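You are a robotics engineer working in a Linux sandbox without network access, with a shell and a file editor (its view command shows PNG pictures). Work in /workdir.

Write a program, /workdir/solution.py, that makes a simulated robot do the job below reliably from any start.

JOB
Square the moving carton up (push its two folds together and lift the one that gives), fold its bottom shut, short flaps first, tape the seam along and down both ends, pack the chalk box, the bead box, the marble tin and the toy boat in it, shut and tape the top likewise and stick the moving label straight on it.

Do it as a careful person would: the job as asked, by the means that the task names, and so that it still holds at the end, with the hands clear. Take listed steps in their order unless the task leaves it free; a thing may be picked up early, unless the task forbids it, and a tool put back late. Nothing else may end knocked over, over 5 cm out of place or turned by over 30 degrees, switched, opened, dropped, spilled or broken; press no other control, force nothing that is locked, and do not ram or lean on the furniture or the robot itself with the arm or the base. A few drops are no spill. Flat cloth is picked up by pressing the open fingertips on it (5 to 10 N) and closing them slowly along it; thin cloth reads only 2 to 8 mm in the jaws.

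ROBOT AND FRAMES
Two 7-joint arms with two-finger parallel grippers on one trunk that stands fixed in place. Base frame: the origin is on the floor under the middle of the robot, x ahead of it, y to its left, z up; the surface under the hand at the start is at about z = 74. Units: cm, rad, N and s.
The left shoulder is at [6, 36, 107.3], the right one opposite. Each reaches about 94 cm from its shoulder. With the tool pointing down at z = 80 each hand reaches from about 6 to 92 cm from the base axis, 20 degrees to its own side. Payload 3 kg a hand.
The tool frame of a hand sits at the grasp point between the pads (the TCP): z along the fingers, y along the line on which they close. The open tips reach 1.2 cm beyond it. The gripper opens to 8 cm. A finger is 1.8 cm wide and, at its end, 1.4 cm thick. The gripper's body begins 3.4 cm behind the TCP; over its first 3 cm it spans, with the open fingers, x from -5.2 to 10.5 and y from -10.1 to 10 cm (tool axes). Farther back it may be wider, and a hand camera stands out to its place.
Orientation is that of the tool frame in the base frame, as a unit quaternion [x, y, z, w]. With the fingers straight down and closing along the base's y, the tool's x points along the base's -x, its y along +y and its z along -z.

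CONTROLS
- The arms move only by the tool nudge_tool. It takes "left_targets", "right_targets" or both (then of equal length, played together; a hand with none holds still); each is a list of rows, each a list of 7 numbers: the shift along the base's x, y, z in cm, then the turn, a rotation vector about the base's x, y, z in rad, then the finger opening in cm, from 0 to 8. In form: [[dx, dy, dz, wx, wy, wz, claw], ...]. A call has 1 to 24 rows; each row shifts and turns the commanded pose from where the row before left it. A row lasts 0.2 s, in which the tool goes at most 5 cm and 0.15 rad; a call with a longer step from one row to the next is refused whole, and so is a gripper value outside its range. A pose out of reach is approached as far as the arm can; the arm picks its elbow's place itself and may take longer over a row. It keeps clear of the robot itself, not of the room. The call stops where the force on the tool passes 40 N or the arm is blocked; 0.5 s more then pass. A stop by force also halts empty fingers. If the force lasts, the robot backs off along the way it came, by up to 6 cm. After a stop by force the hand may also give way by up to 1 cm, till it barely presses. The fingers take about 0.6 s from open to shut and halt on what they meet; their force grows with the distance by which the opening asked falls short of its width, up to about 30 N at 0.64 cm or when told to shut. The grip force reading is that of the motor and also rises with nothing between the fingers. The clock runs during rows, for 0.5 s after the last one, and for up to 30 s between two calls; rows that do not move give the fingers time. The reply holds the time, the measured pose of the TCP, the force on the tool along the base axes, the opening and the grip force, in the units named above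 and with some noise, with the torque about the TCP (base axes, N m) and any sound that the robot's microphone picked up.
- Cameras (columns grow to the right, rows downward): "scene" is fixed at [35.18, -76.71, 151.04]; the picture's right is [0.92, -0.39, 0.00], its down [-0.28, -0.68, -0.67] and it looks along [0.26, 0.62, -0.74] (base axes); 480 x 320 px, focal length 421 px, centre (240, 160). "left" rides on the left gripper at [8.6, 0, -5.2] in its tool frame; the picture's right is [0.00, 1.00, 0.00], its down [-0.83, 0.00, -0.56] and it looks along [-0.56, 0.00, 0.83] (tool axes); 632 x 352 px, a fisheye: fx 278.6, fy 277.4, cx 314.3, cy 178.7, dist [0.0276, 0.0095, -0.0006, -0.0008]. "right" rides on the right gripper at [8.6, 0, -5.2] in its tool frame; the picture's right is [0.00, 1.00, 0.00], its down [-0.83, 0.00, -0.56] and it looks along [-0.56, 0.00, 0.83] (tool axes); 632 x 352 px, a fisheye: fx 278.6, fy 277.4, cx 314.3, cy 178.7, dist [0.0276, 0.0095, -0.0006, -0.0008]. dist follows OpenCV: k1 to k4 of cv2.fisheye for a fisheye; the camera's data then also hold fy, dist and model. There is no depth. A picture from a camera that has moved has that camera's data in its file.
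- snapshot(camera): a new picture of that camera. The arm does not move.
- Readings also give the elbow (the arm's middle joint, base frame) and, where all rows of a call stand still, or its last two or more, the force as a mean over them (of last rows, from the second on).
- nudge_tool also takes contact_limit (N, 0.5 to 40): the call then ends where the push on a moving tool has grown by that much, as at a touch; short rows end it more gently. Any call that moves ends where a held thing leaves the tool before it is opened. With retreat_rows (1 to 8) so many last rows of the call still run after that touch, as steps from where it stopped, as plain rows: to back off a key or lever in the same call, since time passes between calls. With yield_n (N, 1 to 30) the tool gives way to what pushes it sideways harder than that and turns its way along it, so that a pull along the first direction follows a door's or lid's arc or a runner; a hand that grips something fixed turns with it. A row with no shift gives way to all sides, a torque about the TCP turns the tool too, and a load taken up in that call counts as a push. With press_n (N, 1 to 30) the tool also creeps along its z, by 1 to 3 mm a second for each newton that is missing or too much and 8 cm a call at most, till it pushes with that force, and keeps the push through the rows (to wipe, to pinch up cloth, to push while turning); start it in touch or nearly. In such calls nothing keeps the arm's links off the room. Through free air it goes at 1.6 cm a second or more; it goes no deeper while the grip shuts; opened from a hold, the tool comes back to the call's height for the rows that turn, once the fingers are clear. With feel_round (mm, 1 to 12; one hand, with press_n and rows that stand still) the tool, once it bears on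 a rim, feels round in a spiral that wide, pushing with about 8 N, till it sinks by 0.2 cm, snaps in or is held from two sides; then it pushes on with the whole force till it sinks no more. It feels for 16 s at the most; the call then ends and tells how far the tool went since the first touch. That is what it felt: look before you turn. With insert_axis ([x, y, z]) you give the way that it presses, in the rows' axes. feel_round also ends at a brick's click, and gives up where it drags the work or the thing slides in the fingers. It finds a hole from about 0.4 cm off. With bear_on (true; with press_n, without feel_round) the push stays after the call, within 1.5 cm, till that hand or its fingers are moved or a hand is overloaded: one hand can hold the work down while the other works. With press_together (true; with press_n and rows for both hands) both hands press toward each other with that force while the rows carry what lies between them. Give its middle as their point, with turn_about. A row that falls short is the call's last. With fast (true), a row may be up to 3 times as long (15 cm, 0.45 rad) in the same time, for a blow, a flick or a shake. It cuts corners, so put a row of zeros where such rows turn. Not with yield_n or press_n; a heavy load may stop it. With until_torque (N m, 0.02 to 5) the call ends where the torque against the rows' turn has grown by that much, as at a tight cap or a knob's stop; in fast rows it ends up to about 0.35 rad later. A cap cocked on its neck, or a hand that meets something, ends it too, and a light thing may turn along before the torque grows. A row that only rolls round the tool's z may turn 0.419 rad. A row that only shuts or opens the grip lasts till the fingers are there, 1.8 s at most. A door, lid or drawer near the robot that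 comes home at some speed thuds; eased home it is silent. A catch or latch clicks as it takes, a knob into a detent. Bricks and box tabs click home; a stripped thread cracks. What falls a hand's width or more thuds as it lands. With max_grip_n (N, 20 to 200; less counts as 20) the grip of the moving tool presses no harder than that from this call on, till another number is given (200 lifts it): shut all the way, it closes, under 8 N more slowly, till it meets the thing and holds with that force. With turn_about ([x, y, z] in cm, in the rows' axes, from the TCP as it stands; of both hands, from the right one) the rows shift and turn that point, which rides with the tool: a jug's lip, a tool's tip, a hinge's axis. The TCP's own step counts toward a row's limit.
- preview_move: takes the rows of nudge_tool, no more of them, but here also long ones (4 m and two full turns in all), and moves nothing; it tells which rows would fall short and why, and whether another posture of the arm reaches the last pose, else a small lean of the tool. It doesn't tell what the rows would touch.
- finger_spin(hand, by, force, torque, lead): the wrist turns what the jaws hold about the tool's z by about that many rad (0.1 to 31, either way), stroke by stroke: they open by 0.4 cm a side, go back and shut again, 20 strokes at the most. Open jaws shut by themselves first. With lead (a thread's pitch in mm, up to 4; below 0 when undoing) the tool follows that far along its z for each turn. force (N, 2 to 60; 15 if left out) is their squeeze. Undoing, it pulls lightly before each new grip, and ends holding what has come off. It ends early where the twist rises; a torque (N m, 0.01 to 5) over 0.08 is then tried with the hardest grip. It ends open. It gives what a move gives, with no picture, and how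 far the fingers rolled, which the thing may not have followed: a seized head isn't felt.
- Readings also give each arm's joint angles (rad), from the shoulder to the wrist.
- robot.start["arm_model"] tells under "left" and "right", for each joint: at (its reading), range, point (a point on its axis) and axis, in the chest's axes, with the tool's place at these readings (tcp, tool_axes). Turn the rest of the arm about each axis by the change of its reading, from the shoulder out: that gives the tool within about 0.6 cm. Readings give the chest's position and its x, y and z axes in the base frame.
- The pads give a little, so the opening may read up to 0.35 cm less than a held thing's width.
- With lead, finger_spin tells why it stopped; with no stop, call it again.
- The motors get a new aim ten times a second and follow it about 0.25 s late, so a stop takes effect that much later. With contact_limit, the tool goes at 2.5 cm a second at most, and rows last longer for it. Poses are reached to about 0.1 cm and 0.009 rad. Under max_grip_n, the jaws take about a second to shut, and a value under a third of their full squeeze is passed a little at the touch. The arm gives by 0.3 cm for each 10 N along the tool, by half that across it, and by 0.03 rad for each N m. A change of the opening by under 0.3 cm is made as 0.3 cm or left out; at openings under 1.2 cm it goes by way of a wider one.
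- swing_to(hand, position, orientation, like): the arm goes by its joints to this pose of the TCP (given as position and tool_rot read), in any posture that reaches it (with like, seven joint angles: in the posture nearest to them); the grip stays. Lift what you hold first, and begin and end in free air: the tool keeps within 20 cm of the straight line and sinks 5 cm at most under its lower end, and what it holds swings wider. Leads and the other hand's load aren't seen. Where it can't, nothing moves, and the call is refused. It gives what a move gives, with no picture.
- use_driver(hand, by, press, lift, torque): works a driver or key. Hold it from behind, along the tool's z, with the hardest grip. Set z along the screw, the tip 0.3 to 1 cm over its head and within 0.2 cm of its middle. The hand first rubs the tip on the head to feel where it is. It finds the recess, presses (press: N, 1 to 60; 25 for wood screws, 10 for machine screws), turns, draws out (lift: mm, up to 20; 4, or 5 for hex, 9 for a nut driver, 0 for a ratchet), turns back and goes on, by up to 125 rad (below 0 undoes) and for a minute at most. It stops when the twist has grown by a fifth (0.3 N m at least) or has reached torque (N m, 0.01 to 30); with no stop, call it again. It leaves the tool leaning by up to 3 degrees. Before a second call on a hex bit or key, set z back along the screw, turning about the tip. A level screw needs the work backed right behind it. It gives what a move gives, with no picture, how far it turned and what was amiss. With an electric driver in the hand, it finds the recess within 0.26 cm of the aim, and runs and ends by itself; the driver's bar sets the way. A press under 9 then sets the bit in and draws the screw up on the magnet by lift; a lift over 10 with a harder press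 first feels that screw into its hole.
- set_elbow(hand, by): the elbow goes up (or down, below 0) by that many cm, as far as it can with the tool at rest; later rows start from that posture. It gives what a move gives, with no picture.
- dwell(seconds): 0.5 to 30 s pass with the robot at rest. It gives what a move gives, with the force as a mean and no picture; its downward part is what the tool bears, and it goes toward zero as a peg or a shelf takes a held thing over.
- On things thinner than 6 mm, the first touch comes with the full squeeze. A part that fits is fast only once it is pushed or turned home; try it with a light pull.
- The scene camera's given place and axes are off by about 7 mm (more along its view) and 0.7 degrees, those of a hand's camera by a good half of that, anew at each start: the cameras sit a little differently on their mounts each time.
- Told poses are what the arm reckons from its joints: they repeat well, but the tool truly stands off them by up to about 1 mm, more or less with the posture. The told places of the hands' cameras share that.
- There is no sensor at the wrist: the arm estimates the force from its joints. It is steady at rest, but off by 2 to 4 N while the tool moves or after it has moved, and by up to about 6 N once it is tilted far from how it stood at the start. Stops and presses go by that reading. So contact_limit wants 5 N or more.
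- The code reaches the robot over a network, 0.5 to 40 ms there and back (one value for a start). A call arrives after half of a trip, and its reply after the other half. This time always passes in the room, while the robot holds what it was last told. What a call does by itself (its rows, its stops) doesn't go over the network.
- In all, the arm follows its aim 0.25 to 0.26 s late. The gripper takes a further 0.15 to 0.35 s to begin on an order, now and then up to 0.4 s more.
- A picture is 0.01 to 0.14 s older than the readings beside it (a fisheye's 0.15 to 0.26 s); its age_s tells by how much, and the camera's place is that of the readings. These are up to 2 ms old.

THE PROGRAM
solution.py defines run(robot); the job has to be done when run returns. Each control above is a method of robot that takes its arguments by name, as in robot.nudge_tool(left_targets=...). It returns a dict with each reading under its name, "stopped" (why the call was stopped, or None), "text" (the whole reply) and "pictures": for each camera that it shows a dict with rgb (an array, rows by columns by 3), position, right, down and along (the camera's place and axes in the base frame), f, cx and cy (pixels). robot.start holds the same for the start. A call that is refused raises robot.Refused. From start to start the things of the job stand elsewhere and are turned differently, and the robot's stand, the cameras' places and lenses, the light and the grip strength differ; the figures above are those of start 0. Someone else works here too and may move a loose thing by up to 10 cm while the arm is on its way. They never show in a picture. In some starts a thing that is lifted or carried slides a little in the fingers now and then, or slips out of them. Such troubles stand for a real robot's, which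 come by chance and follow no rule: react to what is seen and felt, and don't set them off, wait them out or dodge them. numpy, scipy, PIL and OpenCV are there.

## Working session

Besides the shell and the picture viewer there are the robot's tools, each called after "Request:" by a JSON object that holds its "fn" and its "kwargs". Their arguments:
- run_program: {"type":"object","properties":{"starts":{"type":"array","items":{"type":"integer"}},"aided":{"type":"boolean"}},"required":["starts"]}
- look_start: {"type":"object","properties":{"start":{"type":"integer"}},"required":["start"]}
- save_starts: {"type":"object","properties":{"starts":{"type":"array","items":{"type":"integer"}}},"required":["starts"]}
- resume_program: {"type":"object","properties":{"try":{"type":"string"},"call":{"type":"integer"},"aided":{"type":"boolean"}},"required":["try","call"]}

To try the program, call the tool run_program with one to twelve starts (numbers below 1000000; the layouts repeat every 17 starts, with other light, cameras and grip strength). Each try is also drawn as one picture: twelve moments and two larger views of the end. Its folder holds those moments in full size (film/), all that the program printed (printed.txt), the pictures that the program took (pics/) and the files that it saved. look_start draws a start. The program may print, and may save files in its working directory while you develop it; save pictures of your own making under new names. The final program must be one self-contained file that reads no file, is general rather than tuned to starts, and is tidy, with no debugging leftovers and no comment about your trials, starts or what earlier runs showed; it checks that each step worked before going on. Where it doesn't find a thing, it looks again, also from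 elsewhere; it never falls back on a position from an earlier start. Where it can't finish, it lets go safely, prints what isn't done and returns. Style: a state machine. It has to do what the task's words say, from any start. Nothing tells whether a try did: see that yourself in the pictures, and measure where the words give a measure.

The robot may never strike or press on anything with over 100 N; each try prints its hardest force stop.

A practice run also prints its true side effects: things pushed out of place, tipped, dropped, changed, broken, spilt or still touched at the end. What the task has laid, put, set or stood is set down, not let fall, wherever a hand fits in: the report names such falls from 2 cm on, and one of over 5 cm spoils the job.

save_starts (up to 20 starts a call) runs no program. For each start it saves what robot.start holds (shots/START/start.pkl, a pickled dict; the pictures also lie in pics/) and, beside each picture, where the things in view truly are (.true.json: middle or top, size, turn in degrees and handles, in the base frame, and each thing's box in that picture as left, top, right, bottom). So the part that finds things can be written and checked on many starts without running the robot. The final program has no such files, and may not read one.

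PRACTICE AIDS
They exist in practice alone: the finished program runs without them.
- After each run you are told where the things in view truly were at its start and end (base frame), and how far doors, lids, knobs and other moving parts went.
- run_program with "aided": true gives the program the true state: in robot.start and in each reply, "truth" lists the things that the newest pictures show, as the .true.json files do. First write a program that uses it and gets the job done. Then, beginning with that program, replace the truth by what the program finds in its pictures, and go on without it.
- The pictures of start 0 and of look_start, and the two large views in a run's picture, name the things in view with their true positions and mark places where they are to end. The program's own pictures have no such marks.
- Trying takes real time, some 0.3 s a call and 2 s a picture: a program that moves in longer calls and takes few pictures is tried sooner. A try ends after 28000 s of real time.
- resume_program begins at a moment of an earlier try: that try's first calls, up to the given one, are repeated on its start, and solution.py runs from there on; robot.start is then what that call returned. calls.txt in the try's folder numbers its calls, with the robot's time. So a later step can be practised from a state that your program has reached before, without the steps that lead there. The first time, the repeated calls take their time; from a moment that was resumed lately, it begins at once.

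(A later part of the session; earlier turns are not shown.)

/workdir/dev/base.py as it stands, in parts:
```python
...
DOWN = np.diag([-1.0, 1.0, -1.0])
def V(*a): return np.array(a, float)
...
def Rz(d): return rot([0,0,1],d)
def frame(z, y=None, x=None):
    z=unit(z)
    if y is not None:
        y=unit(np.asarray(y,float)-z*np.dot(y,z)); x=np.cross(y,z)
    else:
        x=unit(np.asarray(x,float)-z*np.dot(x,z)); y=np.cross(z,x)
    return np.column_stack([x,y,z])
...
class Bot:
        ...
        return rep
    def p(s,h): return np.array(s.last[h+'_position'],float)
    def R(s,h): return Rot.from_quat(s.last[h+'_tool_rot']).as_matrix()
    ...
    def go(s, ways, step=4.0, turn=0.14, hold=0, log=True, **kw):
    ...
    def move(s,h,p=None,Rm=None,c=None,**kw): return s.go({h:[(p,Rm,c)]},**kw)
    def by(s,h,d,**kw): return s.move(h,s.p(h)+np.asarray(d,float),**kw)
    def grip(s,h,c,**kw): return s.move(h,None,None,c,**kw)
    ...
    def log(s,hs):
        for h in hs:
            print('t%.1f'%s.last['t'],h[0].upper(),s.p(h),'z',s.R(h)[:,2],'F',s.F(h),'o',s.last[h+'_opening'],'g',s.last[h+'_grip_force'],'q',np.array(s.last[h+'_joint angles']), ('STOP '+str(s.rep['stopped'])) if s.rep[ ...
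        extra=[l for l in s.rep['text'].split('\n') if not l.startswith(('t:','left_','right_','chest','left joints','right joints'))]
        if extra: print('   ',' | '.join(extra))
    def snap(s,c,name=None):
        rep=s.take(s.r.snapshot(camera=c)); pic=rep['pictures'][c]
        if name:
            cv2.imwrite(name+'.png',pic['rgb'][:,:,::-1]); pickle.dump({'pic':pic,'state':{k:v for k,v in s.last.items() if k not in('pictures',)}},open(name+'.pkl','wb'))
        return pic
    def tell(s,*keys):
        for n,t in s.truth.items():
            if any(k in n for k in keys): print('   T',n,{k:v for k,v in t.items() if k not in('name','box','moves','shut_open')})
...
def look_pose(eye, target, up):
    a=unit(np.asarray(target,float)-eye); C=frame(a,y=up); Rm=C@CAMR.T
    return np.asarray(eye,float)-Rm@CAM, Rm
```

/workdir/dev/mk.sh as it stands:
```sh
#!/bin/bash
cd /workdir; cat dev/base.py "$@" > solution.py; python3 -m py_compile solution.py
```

Request:
{"fn": "run_program", "kwargs": {"starts": [0]}}

```text
start 0: the program ran to its end; ended at 37 s after 33 calls; force stops 0; side effects: none; picture: runs/004_start0/film.png
truly, at the start (base frame, cm): moving carton middle [61.4, -2.2, 74.2], turned -95.0 degrees; chalk box middle [51.7, 17.0, 76.4], turned -4.0 degrees; moving carton inside top [56.9, -1.8, 81.8], turned -95.0 degrees; bead box middle [72.8, 25.5, 76.8], turned -4.0 degrees; marble tin middle [62.6, 25.2, 76.8], turned -91.0 degrees; toy boat middle [67.3, 16.6, 77.0], turned -5.0 degrees; moving label middle [68.9, -52.4, 82.6], turned -91.0 degrees; small yellow play board middle [61.4, 26.6, 74.5], turned -91.0 degrees; moving carton back bottom flap middle [51.1, -16.3, 75.1], turned to 0.0 degrees (shut 90.0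, open 0.0); moving carton back wall middle [60.0, -17.1, 75.1], turned to 178.0 degrees (shut 90.0, open 0.0); moving carton right bottom flap middle [51.2, -19.8, 74.4], turned to -0.0 degrees (shut 90.0, open 0.0); moving carton right wall middle [59.6, -20.7, 74.4], turned to 2.0 degrees (shut 90.0, open 0.0); moving carton front bottom flap middle [52.5, -1.4, 74.2], turned to 0.0 degrees (shut 90.0, open 0.0); moving carton back top flap middle [68.8, -18.0, 75.1], turned to 0.0 degrees (shut 90.0, open 0.0); moving carton left bottom flap middle [53.3, 2.1, 74.8], turned to 0.0 degrees (shut 90.0, open 0.0); moving carton left wall middle [61.7, 1.3, 74.8], turned to 2.0 degrees (shut 90.0, open 0.0)
truly, at the end (base frame, cm): moving carton middle [61.4, -2.2, 74.2], turned -95.0 degrees; chalk box middle [51.7, 17.0, 76.4], turned -4.0 degrees; moving carton inside top [56.9, -1.8, 81.8], turned -95.0 degrees; bead box middle [72.8, 25.5, 76.8], turned -4.0 degrees; marble tin middle [62.6, 25.2, 76.8], turned -91.0 degrees; toy boat middle [67.3, 16.6, 77.0], turned -5.0 degrees; moving label middle [68.9, -52.4, 82.6], turned -91.0 degrees; moving carton left wall middle [61.7, 1.3, 74.8], turned to 2.0 degrees (shut 90.0, open 0.0); moving carton left bottom flap middle [53.3, 2.1, 74.8], turned to 0.0 degrees (shut 90.0, open 0.0); red tape gun middle [62.2, -35.9, 78.0], turned -1.0 degrees; small yellow play board middle [61.4, 26.6, 74.5], turned -91.0 degrees; moving carton left top flap middle [70.2, 0.5, 74.8], turned to 0.0 degrees (shut 90.0, open 0.0); moving carton front bottom flap middle [52.5, -1.4, 74.2], turned to 0.0 degrees (shut 90.0, open 0.0); moving carton front top flap middle [70.2, -3.1, 74.2], turned to 0.0 degrees (shut 90.0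, open 0.0); moving carton back wall middle [60.0, -17.1, 75.1], turned to 178.0 degrees (shut 90.0, open 0.0); moving carton back bottom flap middle [51.1, -16.3, 75.1], turned to 0.0 degrees (shut 90.0, open 0.0)
truly, parts that move: moving carton back bottom flap turns from 90 (shut) to 0 (open) degrees: 0 at the start, 0 to 0 on the way, 0 at the end; moving carton back wall turns from 90 (shut) to 0 (open) degrees: 178 at the start, 178 to 178 on the way, 178 at the end; moving carton right bottom flap turns from 90 (shut) to 0 (open) degrees: -0 at the start, -0 to -0 on the way, -0 at the end; moving carton right wall turns from 90 (shut) to 0 (open) degrees: 2 at the start, 2 to 2 on the way, 2 at the end; moving carton front bottom flap turns from 90 (shut) to 0 (open) degrees: 0 at the start, 0 to 0 on the way, 0 at the end; moving carton back top flap turns from 90 (shut) to 0 (open) degrees: 0 at the start, 0 to 0 on the way, 0 at the end; moving carton left bottom flap turns from 90 (shut) to 0 (open) degrees: 0 at the start, 0 to 0 on the way, 0 at the end; moving carton left wall turns from 90 (shut) to 0 (open) degrees: 2 at the start, 2 to 2 on the way, 2 at the end
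t4.4 R [ 75.3  -35.15  98.01] z [-0.45  0.   -0.89] F [-0.5  1.3 -0.5] o 8.0 g 0.1 q [ 0.02  1.12 -0.05  0.48  0.05  2.    0.  ] 
    right hand out of reach, approached as far as the arm can: row 1 (row 1: the arm is stretched; short by 2.0 cm and 0.017 rad)
t10.1 R [ 75.08 -34.31  83.82] z [ 0.   -0.56 -0.83] F [-0.8 -0.1  2.4] o 8.0 g 0.0 q [ 0.19  0.8  -0.05  1.51 -0.65  1.04 -1.02] 
t18.3 R [ 74.86 -32.32  98.83] z [ 0.02 -0.49 -0.87] F [-0.7  0.   1. ] o 8.0 g 0.0 q [-0.67  1.26  1.54  1.45 -1.65  1.91 -3.64] 
    right hand out of reach, approached as far as the arm can: row 1 (row 1: joint 7 at its end (1 is at the shoulder); short by 2.5 cm and 0.087 rad)
t21.2 R [ 74.81 -32.37  99.43] z [ 0.02 -0.49 -0.87] F [-1.8  0.2  0.2] o 8.0 g 0.1 q [-0.67  1.18  1.47  1.44 -1.56  1.85 -3.64] 
    right hand out of reach, approached as far as the arm can: row 1 (row 1: joint 7 at its end (1 is at the shoulder); short by 1.3 cm and 0.14 rad)
t25.1 R [ 58.05 -29.95  86.26] z [ 0.   -0.37 -0.93] F [-0.3  1.7 -0.4] o 8.0 g 0.1 q [-1.06  1.38  1.52  2.15 -1.62  1.76 -3.64] 
t27.3 R [ 58.02 -29.85  88.46] z [ 0.   -0.37 -0.93] F [-0.6  0.1 -0.4] o 8.0 g 0.0 q [-1.07  1.33  1.55  2.15 -1.56  1.76 -3.65] 
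    right hand out of reach, approached as far as the arm can: row 1 (row 1: joint 7 at its end (1 is at the shoulder); short by 0.6 cm and 0.14 rad)
t29.8 R [ 57.91 -29.94  91.37] z [-0.   -0.37 -0.93] F [-0.1  0.7  0.7] o 8.0 g 0.1 q [-1.06  1.53  1.69  2.14 -1.66  1.98 -3.64] 
    right hand out of reach, approached as far as the arm can: row 1 (row 1: joint 7 at its end (1 is at the shoulder); short by 1.9 cm and 0.14 rad)
t30.6 R [ 57.85 -30.04  91.45] z [-0.   -0.37 -0.93] F [-1.7  1.3  1.2] o 8.0 g 0.0 q [-1.08  1.35  1.62  2.14 -1.54  1.83 -3.64] 
    right hand out of reach, approached as far as the arm can: row 1 (row 1: joint 7 at its end (1 is at the shoulder); short by 1.3 cm and 0.14 rad)
t36.5 L [59.98 12.36 83.18] z [-0.   -0.26 -0.97] F [-2.  -0.9  2.1] o 8.0 g 0.1 q [ 0.11  0.49  0.28  2.13  0.26  0.46 -1.46]
```

```bash
cd /workdir; cat > dev/mont.py <<'E'
import cv2,numpy as np,sys,glob,os
# usage: mont.py rundir cols scale name[:flip][@x0,y0,x1,y1] ...
d=sys.argv[1]
if not os.path.isdir(d): d=sorted(glob.glob('/workdir/runs/*'),key=os.path.getmtime)[-1] if d=='last' else glob.glob('/workdir/runs/%s_*'%d)[0]
cols=int(sys.argv[2]); sc=float(sys.argv[3]); ims=[]
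for n in sys.argv[4:]:
    crop=None
    if '@' in n: n,c=n.split('@'); crop=list(map(int,c.split(',')))
    fl=n.endswith(':f'); n=n.split(':')[0]
    for f in sorted(glob.glob(os.path.join(d,n+'.png'))):
        im=cv2.imread(f)
        if crop: im=im[crop[1]:crop[3],crop[0]:crop[2]]
        if fl: im=im[::-1,::-1]
        im=cv2.resize(im,None,fx=sc,fy=sc,interpolation=cv2.INTER_CUBIC if sc>1 else cv2.INTER_AREA)
        cv2.putText(im,os.path.basename(f)[:-4],(4,16),0,0.55,(255,255,0),1,cv2.LINE_AA); ims.append(im)
H=max(i.shape[0] for i in ims); W=max(i.shape[1] for i in ims); rows=-(-len(ims)//cols)
out=np.zeros((rows*H,cols*W,3),np.uint8)
for k,i in enumerate(ims): out[k//cols*H:k//cols*H+i.shape[0],k%cols*W:k%cols*W+i.shape[1]]=i
cv2.imwrite('/workdir/tmp/m.png',out); print(d,out.shape)
E
python3 dev/mont.py last 2 1.2 g1 g2 g3:f g4 g5 c2:f
```

```text
/workdir/runs/004_start0 (1266, 1516, 3)
```

View /workdir/tmp/m.png

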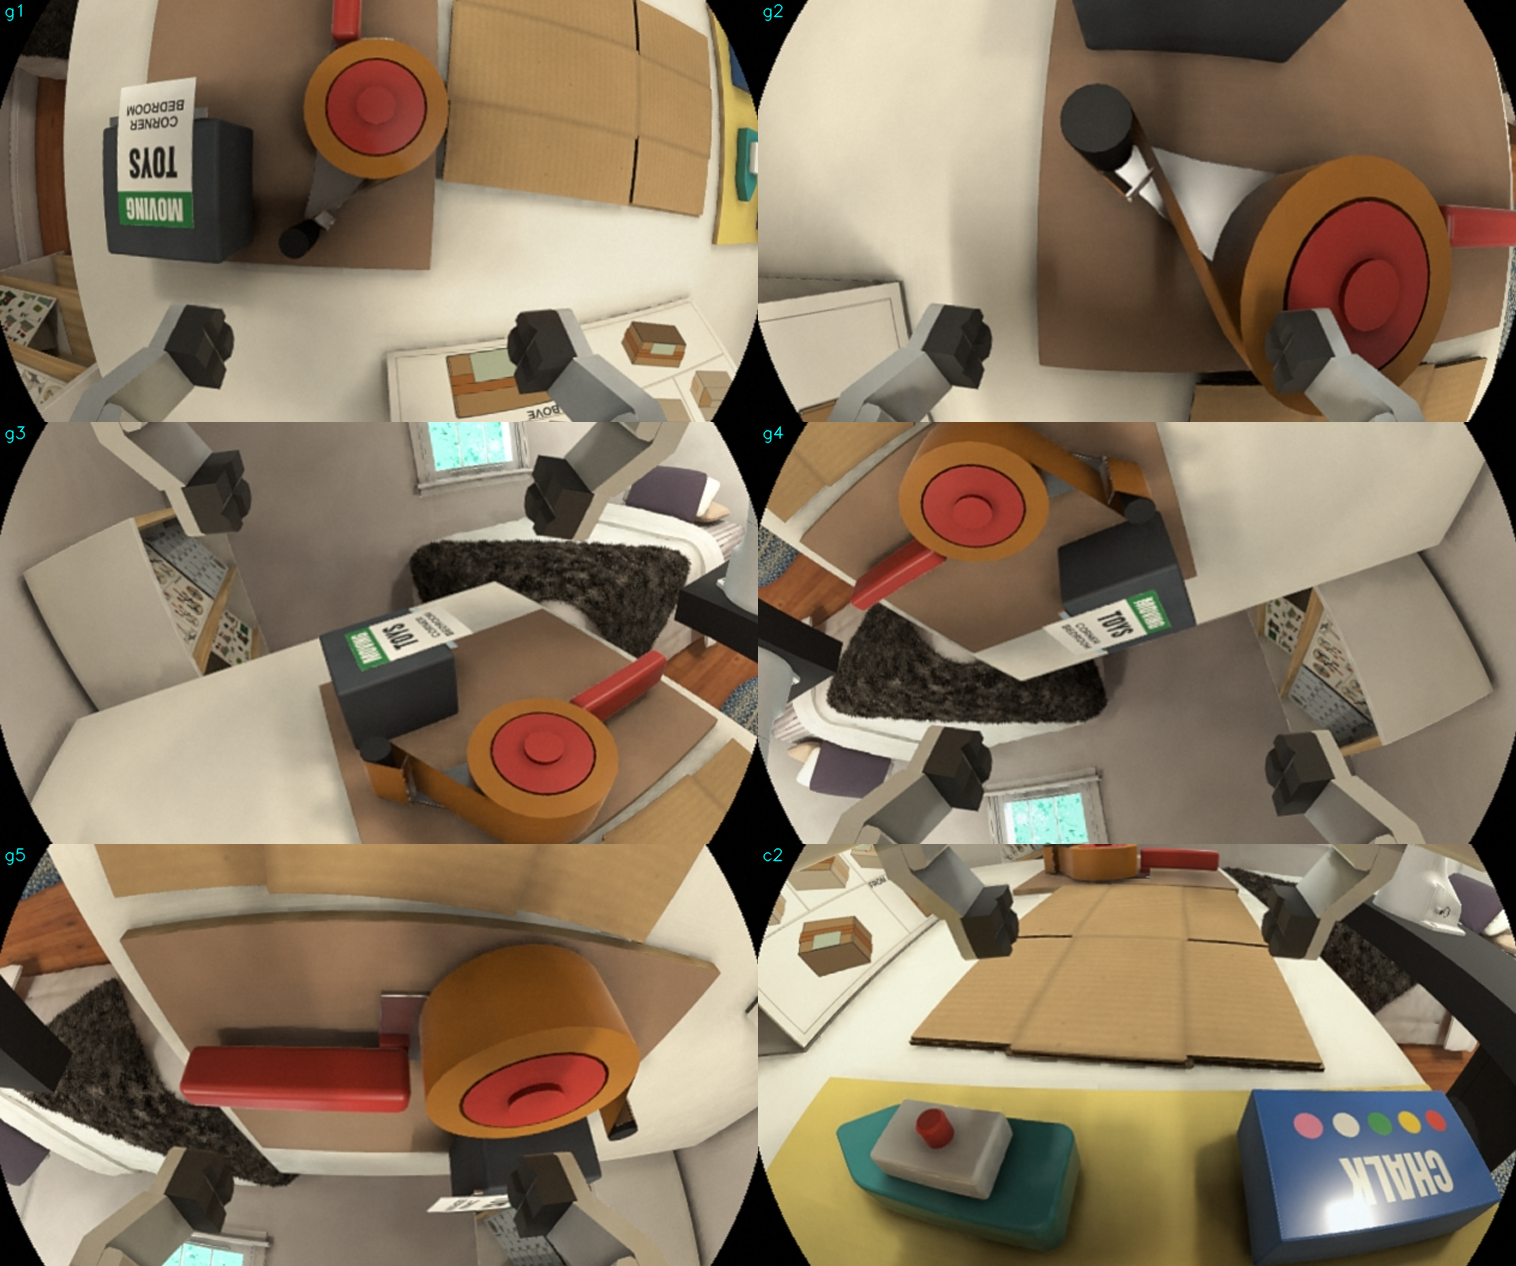

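```bash
cd /workdir; python3 dev/mont.py last 2 4.5 g2@230,50,400,200 g4@230,10,400,130 g3@220,0,390,120:f g1@190,110,360,230
```

```text
Traceback (most recent call last):
  File "/workdir/dev/mont.py", line 8, in <module>
    if '@' in n: n,c=n.split('@'); crop=list(map(int,c.split(',')))
                                        ~~~~^^^^^^^^^^^^^^^^^^^^^^^
ValueError: invalid literal for int() with base 10: '120:f'
```

View /workdir/tmp/m.png

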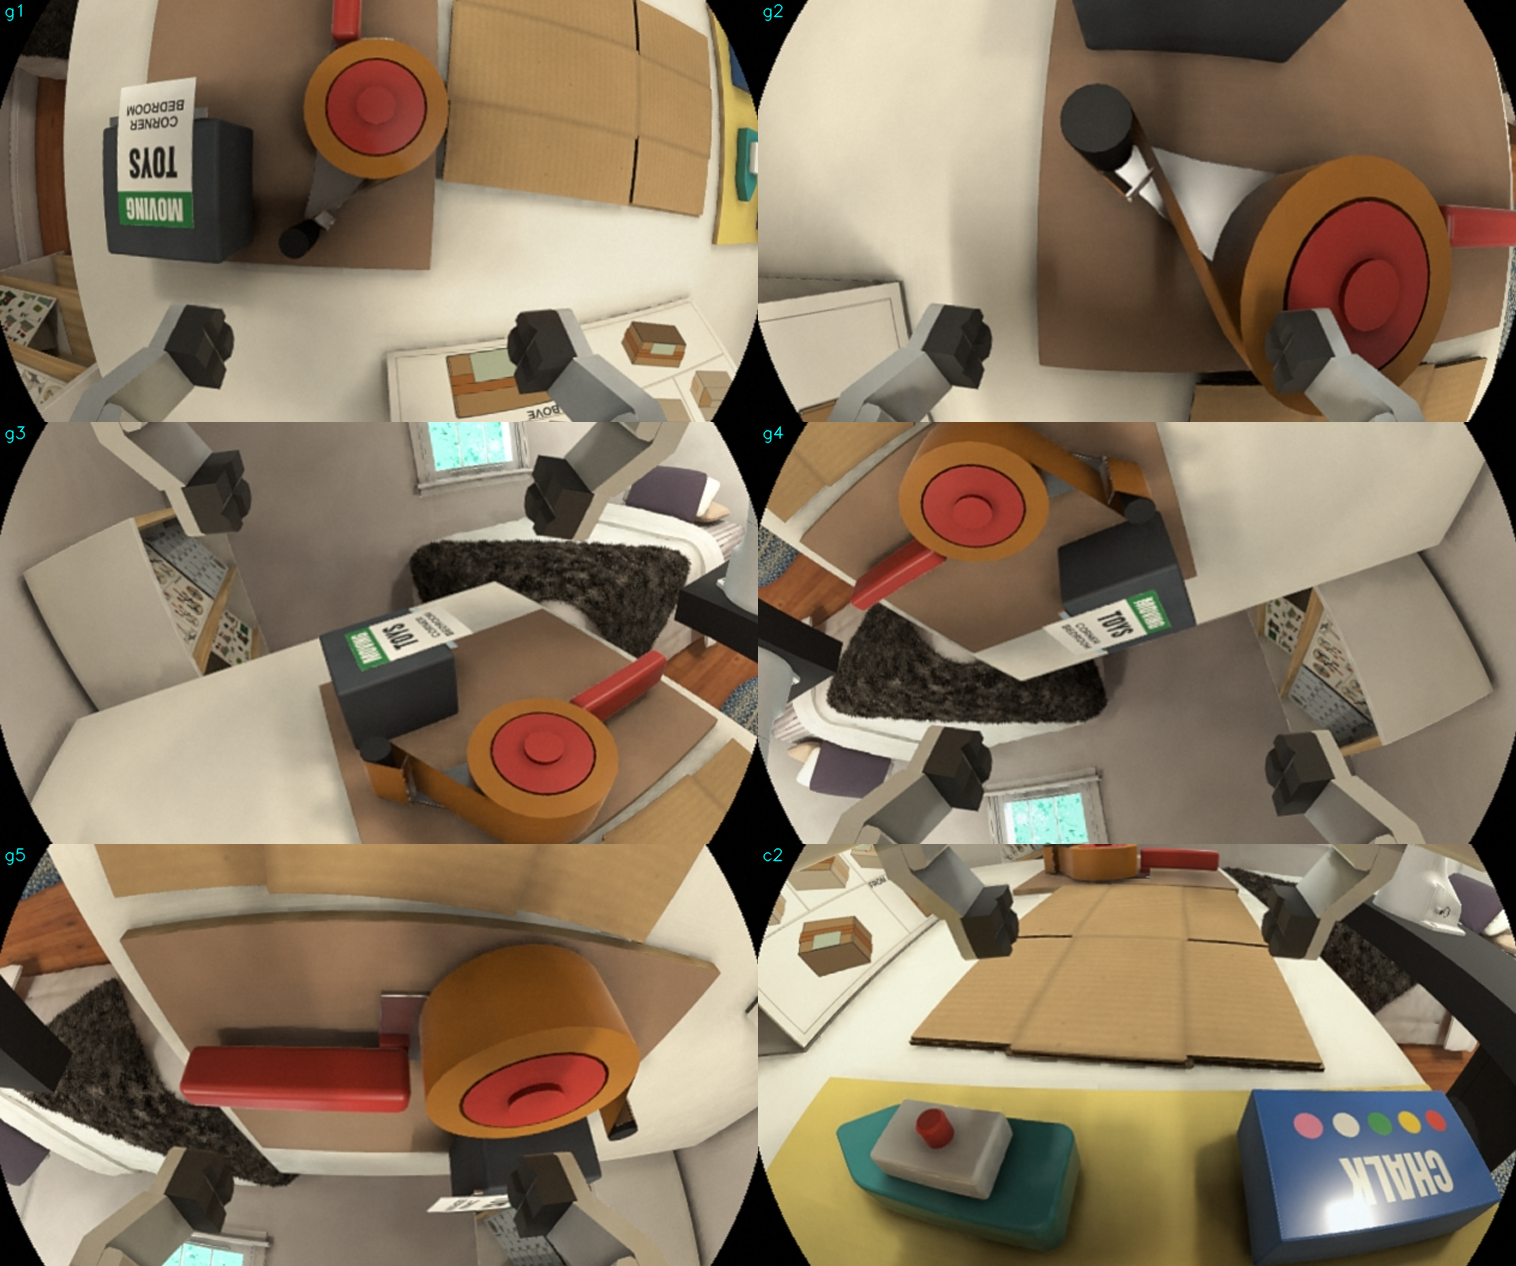

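```bash
cd /workdir; cat >> dev/base.py <<'E'
def project(pic, P):
    P=np.asarray(P,float); d=P-pic['position']; x,y,z=d@pic['right'],d@pic['down'],d@pic['along']
    if pic.get('model')=='fisheye':
        r=np.hypot(x,y)+1e-9; th=np.arctan2(r,z); k=pic['dist']; t2=th*th
        s=th*(1+t2*(k[0]+t2*(k[1]+t2*(k[2]+t2*k[3]))))/r
        return np.stack([pic['cx']+pic['f']*s*x, pic['cy']+pic['fy']*s*y],-1)
    return np.stack([pic['cx']+pic['f']*x/z, pic['cy']+pic.get('fy',pic['f'])*y/z],-1)
def ray(pic, uv):
    uv=np.asarray(uv,float); a=(uv[...,0]-pic['cx'])/pic['f']; b=(uv[...,1]-pic['cy'])/pic.get('fy',pic['f'])
    if pic.get('model')=='fisheye':
        rd=np.hypot(a,b)+1e-12; th=rd.copy(); k=pic['dist']
        for _ in range(8):
            t2=th*th; th=rd/(1+t2*(k[0]+t2*(k[1]+t2*(k[2]+t2*k[3]))))
        a,b,c=a*np.sin(th)/rd,b*np.sin(th)/rd,np.cos(th)
    else: c=np.ones_like(a)
    d=a[...,None]*pic['right']+b[...,None]*pic['down']+c[...,None]*pic['along']
    return d/np.linalg.norm(d,axis=-1,keepdims=True)
def on_z(pic,uv,z):
    d=ray(pic,uv); return pic['position']+d*((z-pic['position'][2])/d[...,2])[...,None]
E
cat > dev/tools.py <<'E'
import sys,glob,os; sys.path.insert(0,'/workdir/dev')
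from base import *
def rundir(d): return sorted(glob.glob('/workdir/runs/*'),key=os.path.getmtime)[-1] if d=='last' else glob.glob('/workdir/runs/%s_*'%d)[0]
def load(d,n): return pickle.load(open(rundir(d)+'/'+n+'.pkl','rb'))
def ortho(pic,o,u,v,ur,vr,res,grid=1):
    U,W=np.meshgrid(np.arange(ur[0],ur[1],1/res),np.arange(vr[1],vr[0],-1/res))
    P=np.asarray(o,float)+U[...,None]*np.asarray(u,float)+W[...,None]*np.asarray(v,float)
    uv=project(pic,P).astype(np.float32); im=cv2.remap(pic['rgb'][:,:,::-1].copy(),uv[...,0],uv[...,1],cv2.INTER_CUBIC)
    if grid:
        ov=im.copy()
        for a in np.arange(np.ceil(ur[0]/grid)*grid,ur[1],grid):
            x=int(round((a-ur[0])*res)); cv2.line(ov,(x,0),(x,im.shape[0]),(255,255,0),1); cv2.putText(im,'%g'%a,(x+1,10),0,0.35,(255,0,0),1); cv2.putText(ov,'%g'%a,(x+1,10),0,0.35,(255,0,0),1)
        for a in np.arange(np.ceil(vr[0]/grid)*grid,vr[1],grid):
            y=int(round((vr[1]-a)*res)); cv2.line(ov,(0,y),(im.shape[1],y),(255,255,0),1); cv2.putText(im,'%g'%a,(0,y-1),0,0.35,(255,0,0),1); cv2.putText(ov,'%g'%a,(0,y-1),0,0.35,(255,0,0),1)
        im=cv2.addWeighted(im,0.75,ov,0.25,0)
    return im
def tri(obs):
    A=np.zeros((3,3)); B=np.zeros(3)
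    for pic,uv in obs:
        d=ray(pic,np.array(uv,float)); M=np.eye(3)-np.outer(d,d); A+=M; B+=M@pic['position']
    return np.linalg.solve(A,B)
def save(im): cv2.imwrite('/workdir/tmp/m.png',im); print(im.shape)
E
python3 - <<'E'
import sys; sys.path.insert(0,'/workdir/dev')
from tools import *
g2=load('004','g2')['pic']; g4=load('004','g4')['pic']; gt=load('003','gun_top')['pic']; gt2=load('003','gun_top2')['pic']
gam=lambda im:(255*(im/255.)**0.6).astype(np.uint8)
a=gam(ortho(g2,(0,0,80.4),(1,0,0),(0,1,0),(69,80),(-44,-33),45))
b=gam(ortho(gt2,(0,0,80.4),(1,0,0),(0,1,0),(69,80),(-44,-33),45))
c=gam(cv2.resize(g4['rgb'][5:104,250:349,::-1],(495,495),interpolation=cv2.INTER_CUBIC))
d=gam(ortho(gt,(0,0,80.4),(1,0,0),(0,1,0),(46,79),(-44,-28),45))
save(np.vstack([np.hstack([a,b,c]),d]))
E
```

```text
(1215, 1485, 3)
```

View /workdir/tmp/m.png

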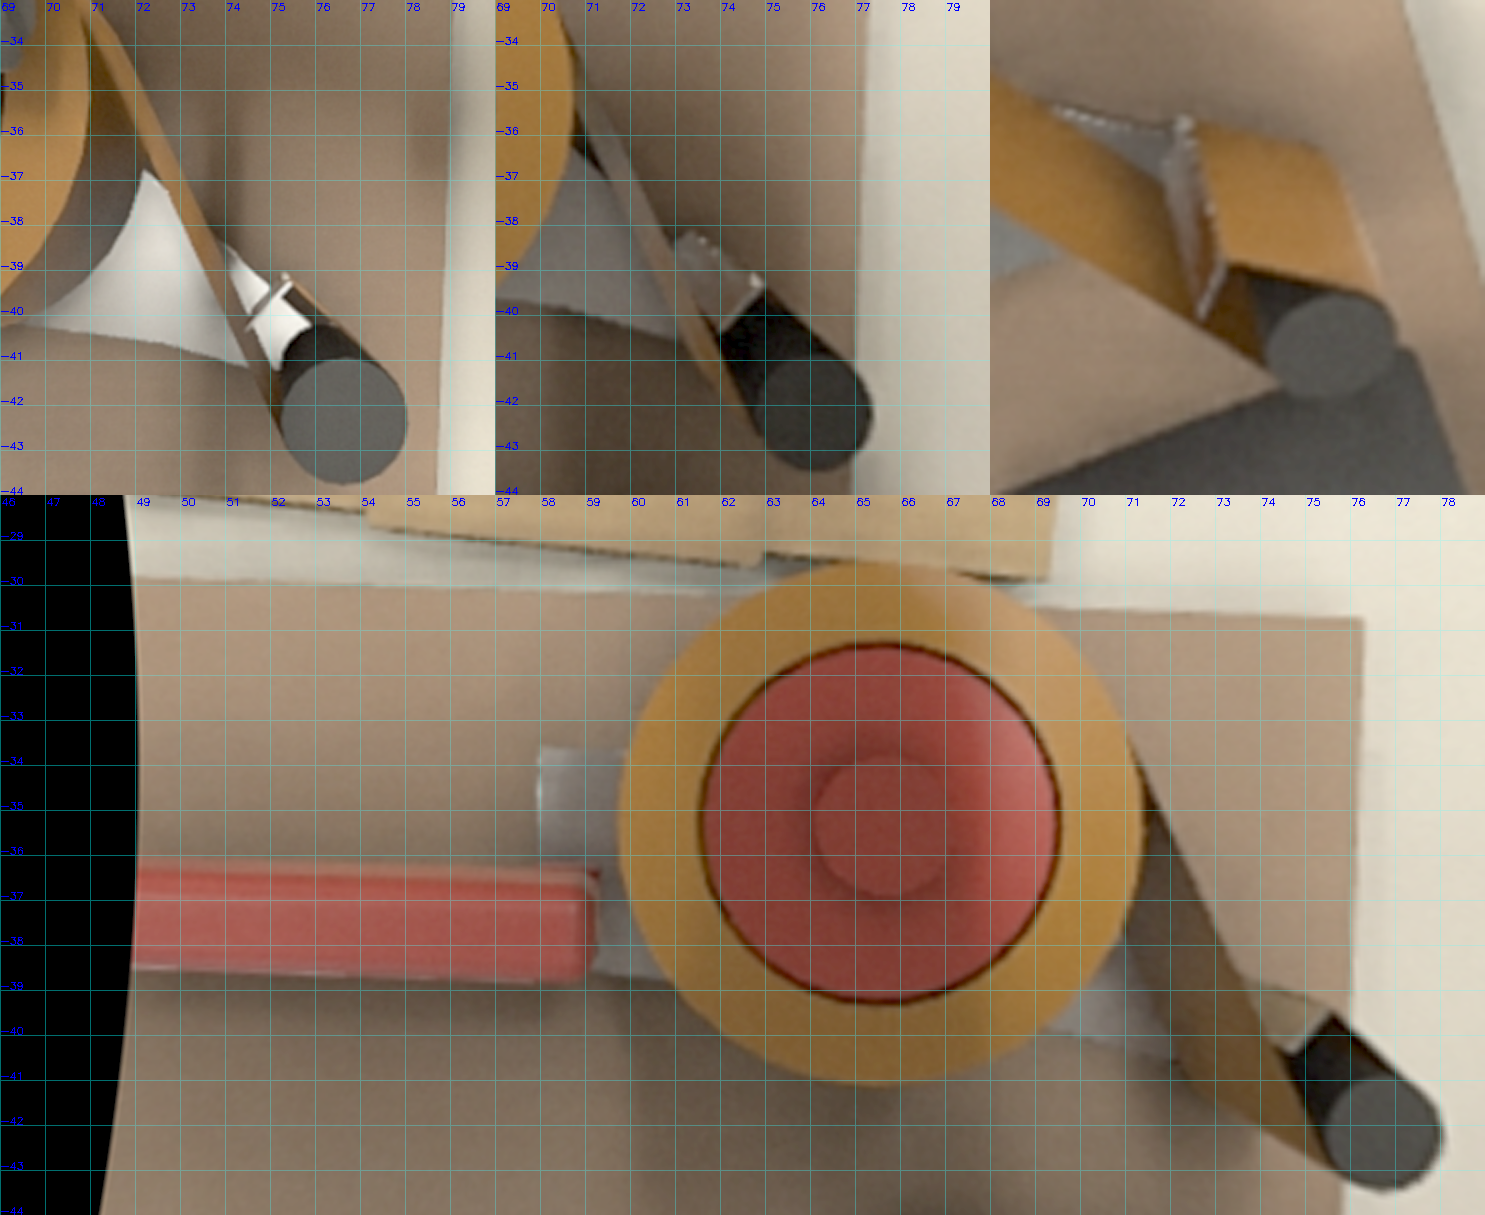

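```bash
cd /workdir; cat > dev/e1.py <<'E'
def run(robot):
    b=Bot(robot)
    # left hand seen by the right camera
    b.go({L:[(V(58,12,100),DOWN,8)],R:[(V(52,-22,112),DOWN,8)]})
    p,Rm=look_pose(V(56,-18,106),V(56,12,106),V(0,0,1)); b.move(R,p,Rm,hold=2); b.snap(R,'h1')
    b.move(L,V(58,12,100),Rz(-90)@DOWN,hold=2); b.snap(R,'h2')
    b.grip(L,0); b.snap(R,'h3'); b.snap(L,'h4')
    b.move(L,V(58,2,103),DOWN,hold=2); b.snap(R,'h5')
E
dev/mk.sh dev/e1.py
```

```text
(no output)
```

Request:
{"fn": "run_program", "kwargs": {"starts": [0]}}

```text
start 0: the program ran to its end; ended at 13 s after 10 calls; force stops 0; side effects: none; picture: runs/005_start0/film.png
truly, at the start (base frame, cm): moving carton middle [61.4, -2.2, 74.2], turned -95.0 degrees; chalk box middle [51.7, 17.0, 76.4], turned -4.0 degrees; moving carton inside top [56.9, -1.8, 81.8], turned -95.0 degrees; bead box middle [72.8, 25.5, 76.8], turned -4.0 degrees; marble tin middle [62.6, 25.2, 76.8], turned -91.0 degrees; toy boat middle [67.3, 16.6, 77.0], turned -5.0 degrees; moving label middle [68.9, -52.4, 82.6], turned -91.0 degrees; small yellow play board middle [61.4, 26.6, 74.5], turned -91.0 degrees; moving carton back bottom flap middle [51.1, -16.3, 75.1], turned to 0.0 degrees (shut 90.0, open 0.0); moving carton back wall middle [60.0, -17.1, 75.1], turned to 178.0 degrees (shut 90.0, open 0.0); moving carton right bottom flap middle [51.2, -19.8, 74.4], turned to -0.0 degrees (shut 90.0, open 0.0); moving carton right wall middle [59.6, -20.7, 74.4], turned to 2.0 degrees (shut 90.0, open 0.0); moving carton front bottom flap middle [52.5, -1.4, 74.2], turned to 0.0 degrees (shut 90.0, open 0.0); moving carton back top flap middle [68.8, -18.0, 75.1], turned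 to 0.0 degrees (shut 90.0, open 0.0); moving carton left bottom flap middle [53.3, 2.1, 74.8], turned to 0.0 degrees (shut 90.0, open 0.0); moving carton left wall middle [61.7, 1.3, 74.8], turned to 2.0 degrees (shut 90.0, open 0.0)
truly, at the end (base frame, cm): moving carton middle [61.4, -2.2, 74.2], turned -95.0 degrees; chalk box middle [51.7, 17.0, 76.4], turned -4.0 degrees; moving carton inside top [56.9, -1.8, 81.8], turned -95.0 degrees; bead box middle [72.8, 25.5, 76.8], turned -4.0 degrees; marble tin middle [62.6, 25.2, 76.8], turned -91.0 degrees; toy boat middle [67.3, 16.6, 77.0], turned -5.0 degrees; moving label middle [68.9, -52.4, 82.6], turned -91.0 degrees; moving carton left wall middle [61.7, 1.3, 74.8], turned to 2.0 degrees (shut 90.0, open 0.0); moving carton left bottom flap middle [53.3, 2.1, 74.8], turned to 0.0 degrees (shut 90.0, open 0.0); moving carton front bottom flap middle [52.5, -1.4, 74.2], turned to 0.0 degrees (shut 90.0, open 0.0); moving carton left top flap middle [70.2, 0.5, 74.8], turned to 0.0 degrees (shut 90.0, open 0.0); moving carton front top flap middle [70.2, -3.1, 74.2], turned to 0.0 degrees (shut 90.0, open 0.0); moving carton back wall middle [60.0, -17.1, 75.1], turned to 178.0 degrees (shut 90.0, open 0.0); moving carton back bottom flap middle [51.1, -16.3, 75.1], turned to 0.0 degrees (shut 90.0, open 0.0); moving carton back top flap middle [68.8, -18.0, 75.1], turned to 0.0 degrees (shut 90.0, open 0.0); moving carton right wall middle [59.6, -20.7, 74.4], turned to 2.0 degrees (shut 90.0, open 0.0)
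truly, parts that move: moving carton back bottom flap turns from 90 (shut) to 0 (open) degrees: 0 at the start, 0 to 0 on the way, 0 at the end; moving carton back wall turns from 90 (shut) to 0 (open) degrees: 178 at the start, 178 to 178 on the way, 178 at the end; moving carton right bottom flap turns from 90 (shut) to 0 (open) degrees: -0 at the start, -0 to -0 on the way, -0 at the end; moving carton right wall turns from 90 (shut) to 0 (open) degrees: 2 at the start, 2 to 2 on the way, 2 at the end; moving carton front bottom flap turns from 90 (shut) to 0 (open) degrees: 0 at the start, 0 to 0 on the way, 0 at the end; moving carton back top flap turns from 90 (shut) to 0 (open) degrees: 0 at the start, 0 to 0 on the way, 0 at the end; moving carton left bottom flap turns from 90 (shut) to 0 (open) degrees: 0 at the start, 0 to 0 on the way, 0 at the end; moving carton left wall turns from 90 (shut) to 0 (open) degrees: 2 at the start, 2 to 2 on the way, 2 at the end
t1.4 L [58.03 11.98 99.93] z [-0.  0. -1.] F [-1.6  1.4  1.8] o 8.0 g 0.0 q [ 0.21  0.16  0.23  2.06 -0.05  0.93  0.47] 
t1.4 R [ 51.99 -21.99 111.97] z [ 0.  0. -1.] F [ 0.8  2.  -1.4] o 8.0 g 0.0 q [ 0.28 -0.24  0.02  2.2   0.01  1.17  0.29] 
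t4.9 R [ 56.05  -8.85 110.16] z [ 0.    0.83 -0.56] F [-0.3 -1.  -4.2] o 8.0 g 0.1 q [ 0.66 -0.04 -0.37  2.2   1.15  1.03 -1.96] 
t8.2 L [58.   11.99 99.98] z [-0. -0. -1.] F [-0.8 -0.6  2.5] o 8.0 g 0.1 q [ 0.1   0.16  0.34  2.07 -0.06  0.92 -1.1 ] 
t9.8 L [57.99 11.99 99.97] z [-0. -0. -1.] F [-0.9 -0.6  2.5] o 0.0 g 23.4 q [ 0.1   0.16  0.34  2.07 -0.06  0.92 -1.1 ] 
t13.2 L [ 57.96   2.   102.98] z [-0. -0. -1.] F [-1.4  2.4  2.4] o 0.0 g 23.4 q [ 0.35  0.26  0.25  1.84 -0.07  1.05  0.63]
```

```bash
cd /workdir; python3 - <<'E'
import sys; sys.path.insert(0,'/workdir/dev')
from tools import *
h=lambda n:load('005',n)
h1,h2,h3,h5=h('h1'),h('h2'),h('h3'),h('h5')
P=lambda x:np.array(x['state']['left_position'])
a=ortho(h2['pic'],P(h2),(1,0,0),(0,0,1),(-13,13),(-4,18),28,2)
b=ortho(h3['pic'],P(h3),(1,0,0),(0,0,1),(-13,13),(-4,18),28,2)
c=ortho(h1['pic'],P(h1),(1,0,0),(0,0,1),(-13,13),(-4,18),28,2)
d=ortho(h5['pic'],P(h5),(1,0,0),(0,0,1),(-13,13),(-4,18),28,2)
save(np.vstack([np.hstack([a,b]),np.hstack([c,d])]))
E
```

```text
(1232, 1456, 3)
```

View /workdir/tmp/m.png

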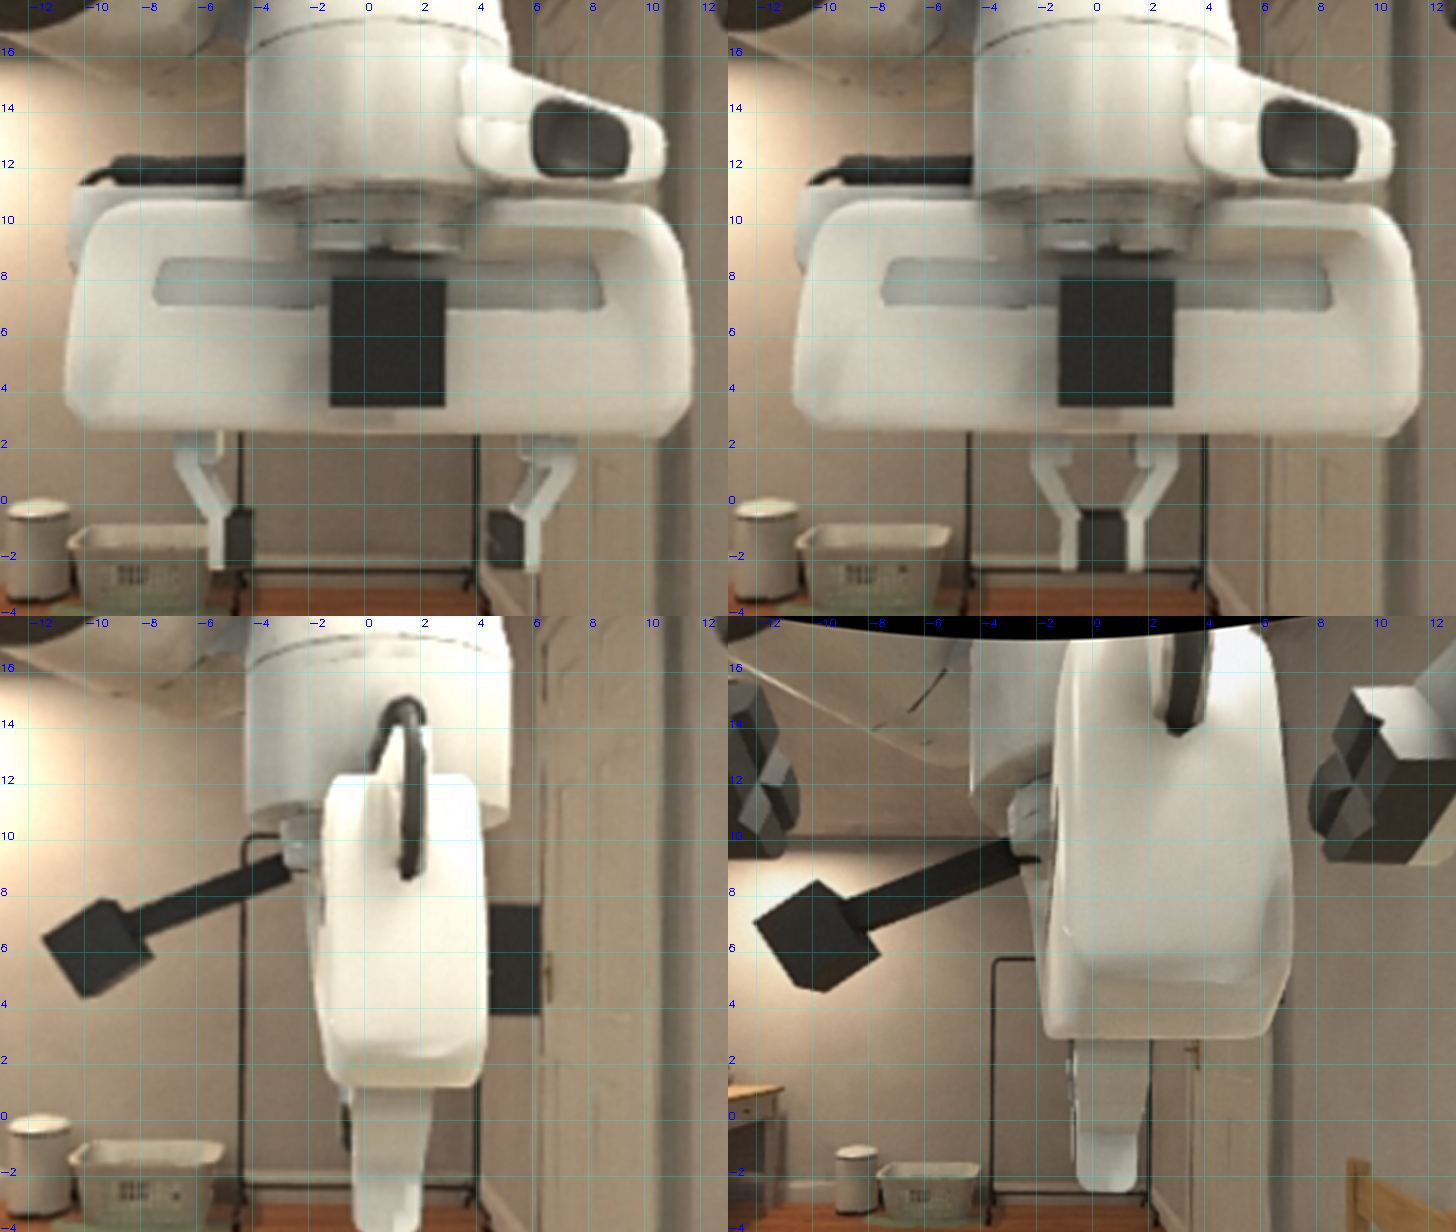

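```bash
cd /workdir; python3 - <<'E'
s=open('dev/base.py').read()
s=s.replace('''    def tell(s,*keys):''','''    def ang(s,cam='scene',name=None):
        s.truth={}; s.snap(cam,name)
        c=s.truth.get('moving carton')
        print('   A',' '.join('%s=%.0f'%(''.join(w[0] for w in n.split()[2:]),t['now']) for n,t in sorted(s.truth.items()) if 'now' in t), c and (c['centre'],c['yaw'],c['tilt']))
    def tell(s,*keys):''')
s=s.replace("'q',np.array(s.last[h+'_joint angles']), ","('q '+str(np.array(s.last[h+'_joint angles']))) if s.showq else '', ").replace("s.n=0","s.n=0; s.showq=False")
open('dev/base.py','w').write(s)
E
cat > dev/e1.py <<'E'
def run(robot):
    b=Bot(robot)
    c=b.truth['moving carton']; o=V(*c['centre'][:2],74); Y=Rz(c['yaw']); e1,e2,up=Y.T
    W=lambda a,z,d=0: o+a*e1+z*up+d*e2
    RL=frame(-up,x=-e1); RR=frame(-up,x=e1)
    b.go({L:[(W(-13.2,16),RL,5)],R:[(W(28.2,16),RR,5)]})
    b.snap(L,'l0'); b.snap(R,'r0')
    b.go({L:[(W(-13.2,3),RL,5)],R:[(W(28.2,3),RR,5)]})
    b.go({L:[(W(-13.2,1.35),RL,5)],R:[(W(28.2,1.35),RR,5)]},step=1,hold=3)
    b.move(L,W(-12.1,1.35),step=0.5,hold=3)
    b.move(R,W(25.5,1.35),step=0.2,contact_limit=6); b.log([L]); b.ang()
    a0=(b.p(R)-o)@e1; print('a0',a0)
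    for th in (4,10,20,30,40):
        r=15.0; t=np.radians(th)
        b.move(R,W(a0-r+r*np.cos(t+.03),1.35+r*np.sin(t)),step=0.5,hold=3); b.log([L]); b.ang('scene','a%d'%th)
    b.snap(R,'r1'); b.snap(L,'l1')
    b.by(R,6*e1); b.ang('scene','rel')
E
dev/mk.sh dev/e1.py
```

```text
(no output)
```

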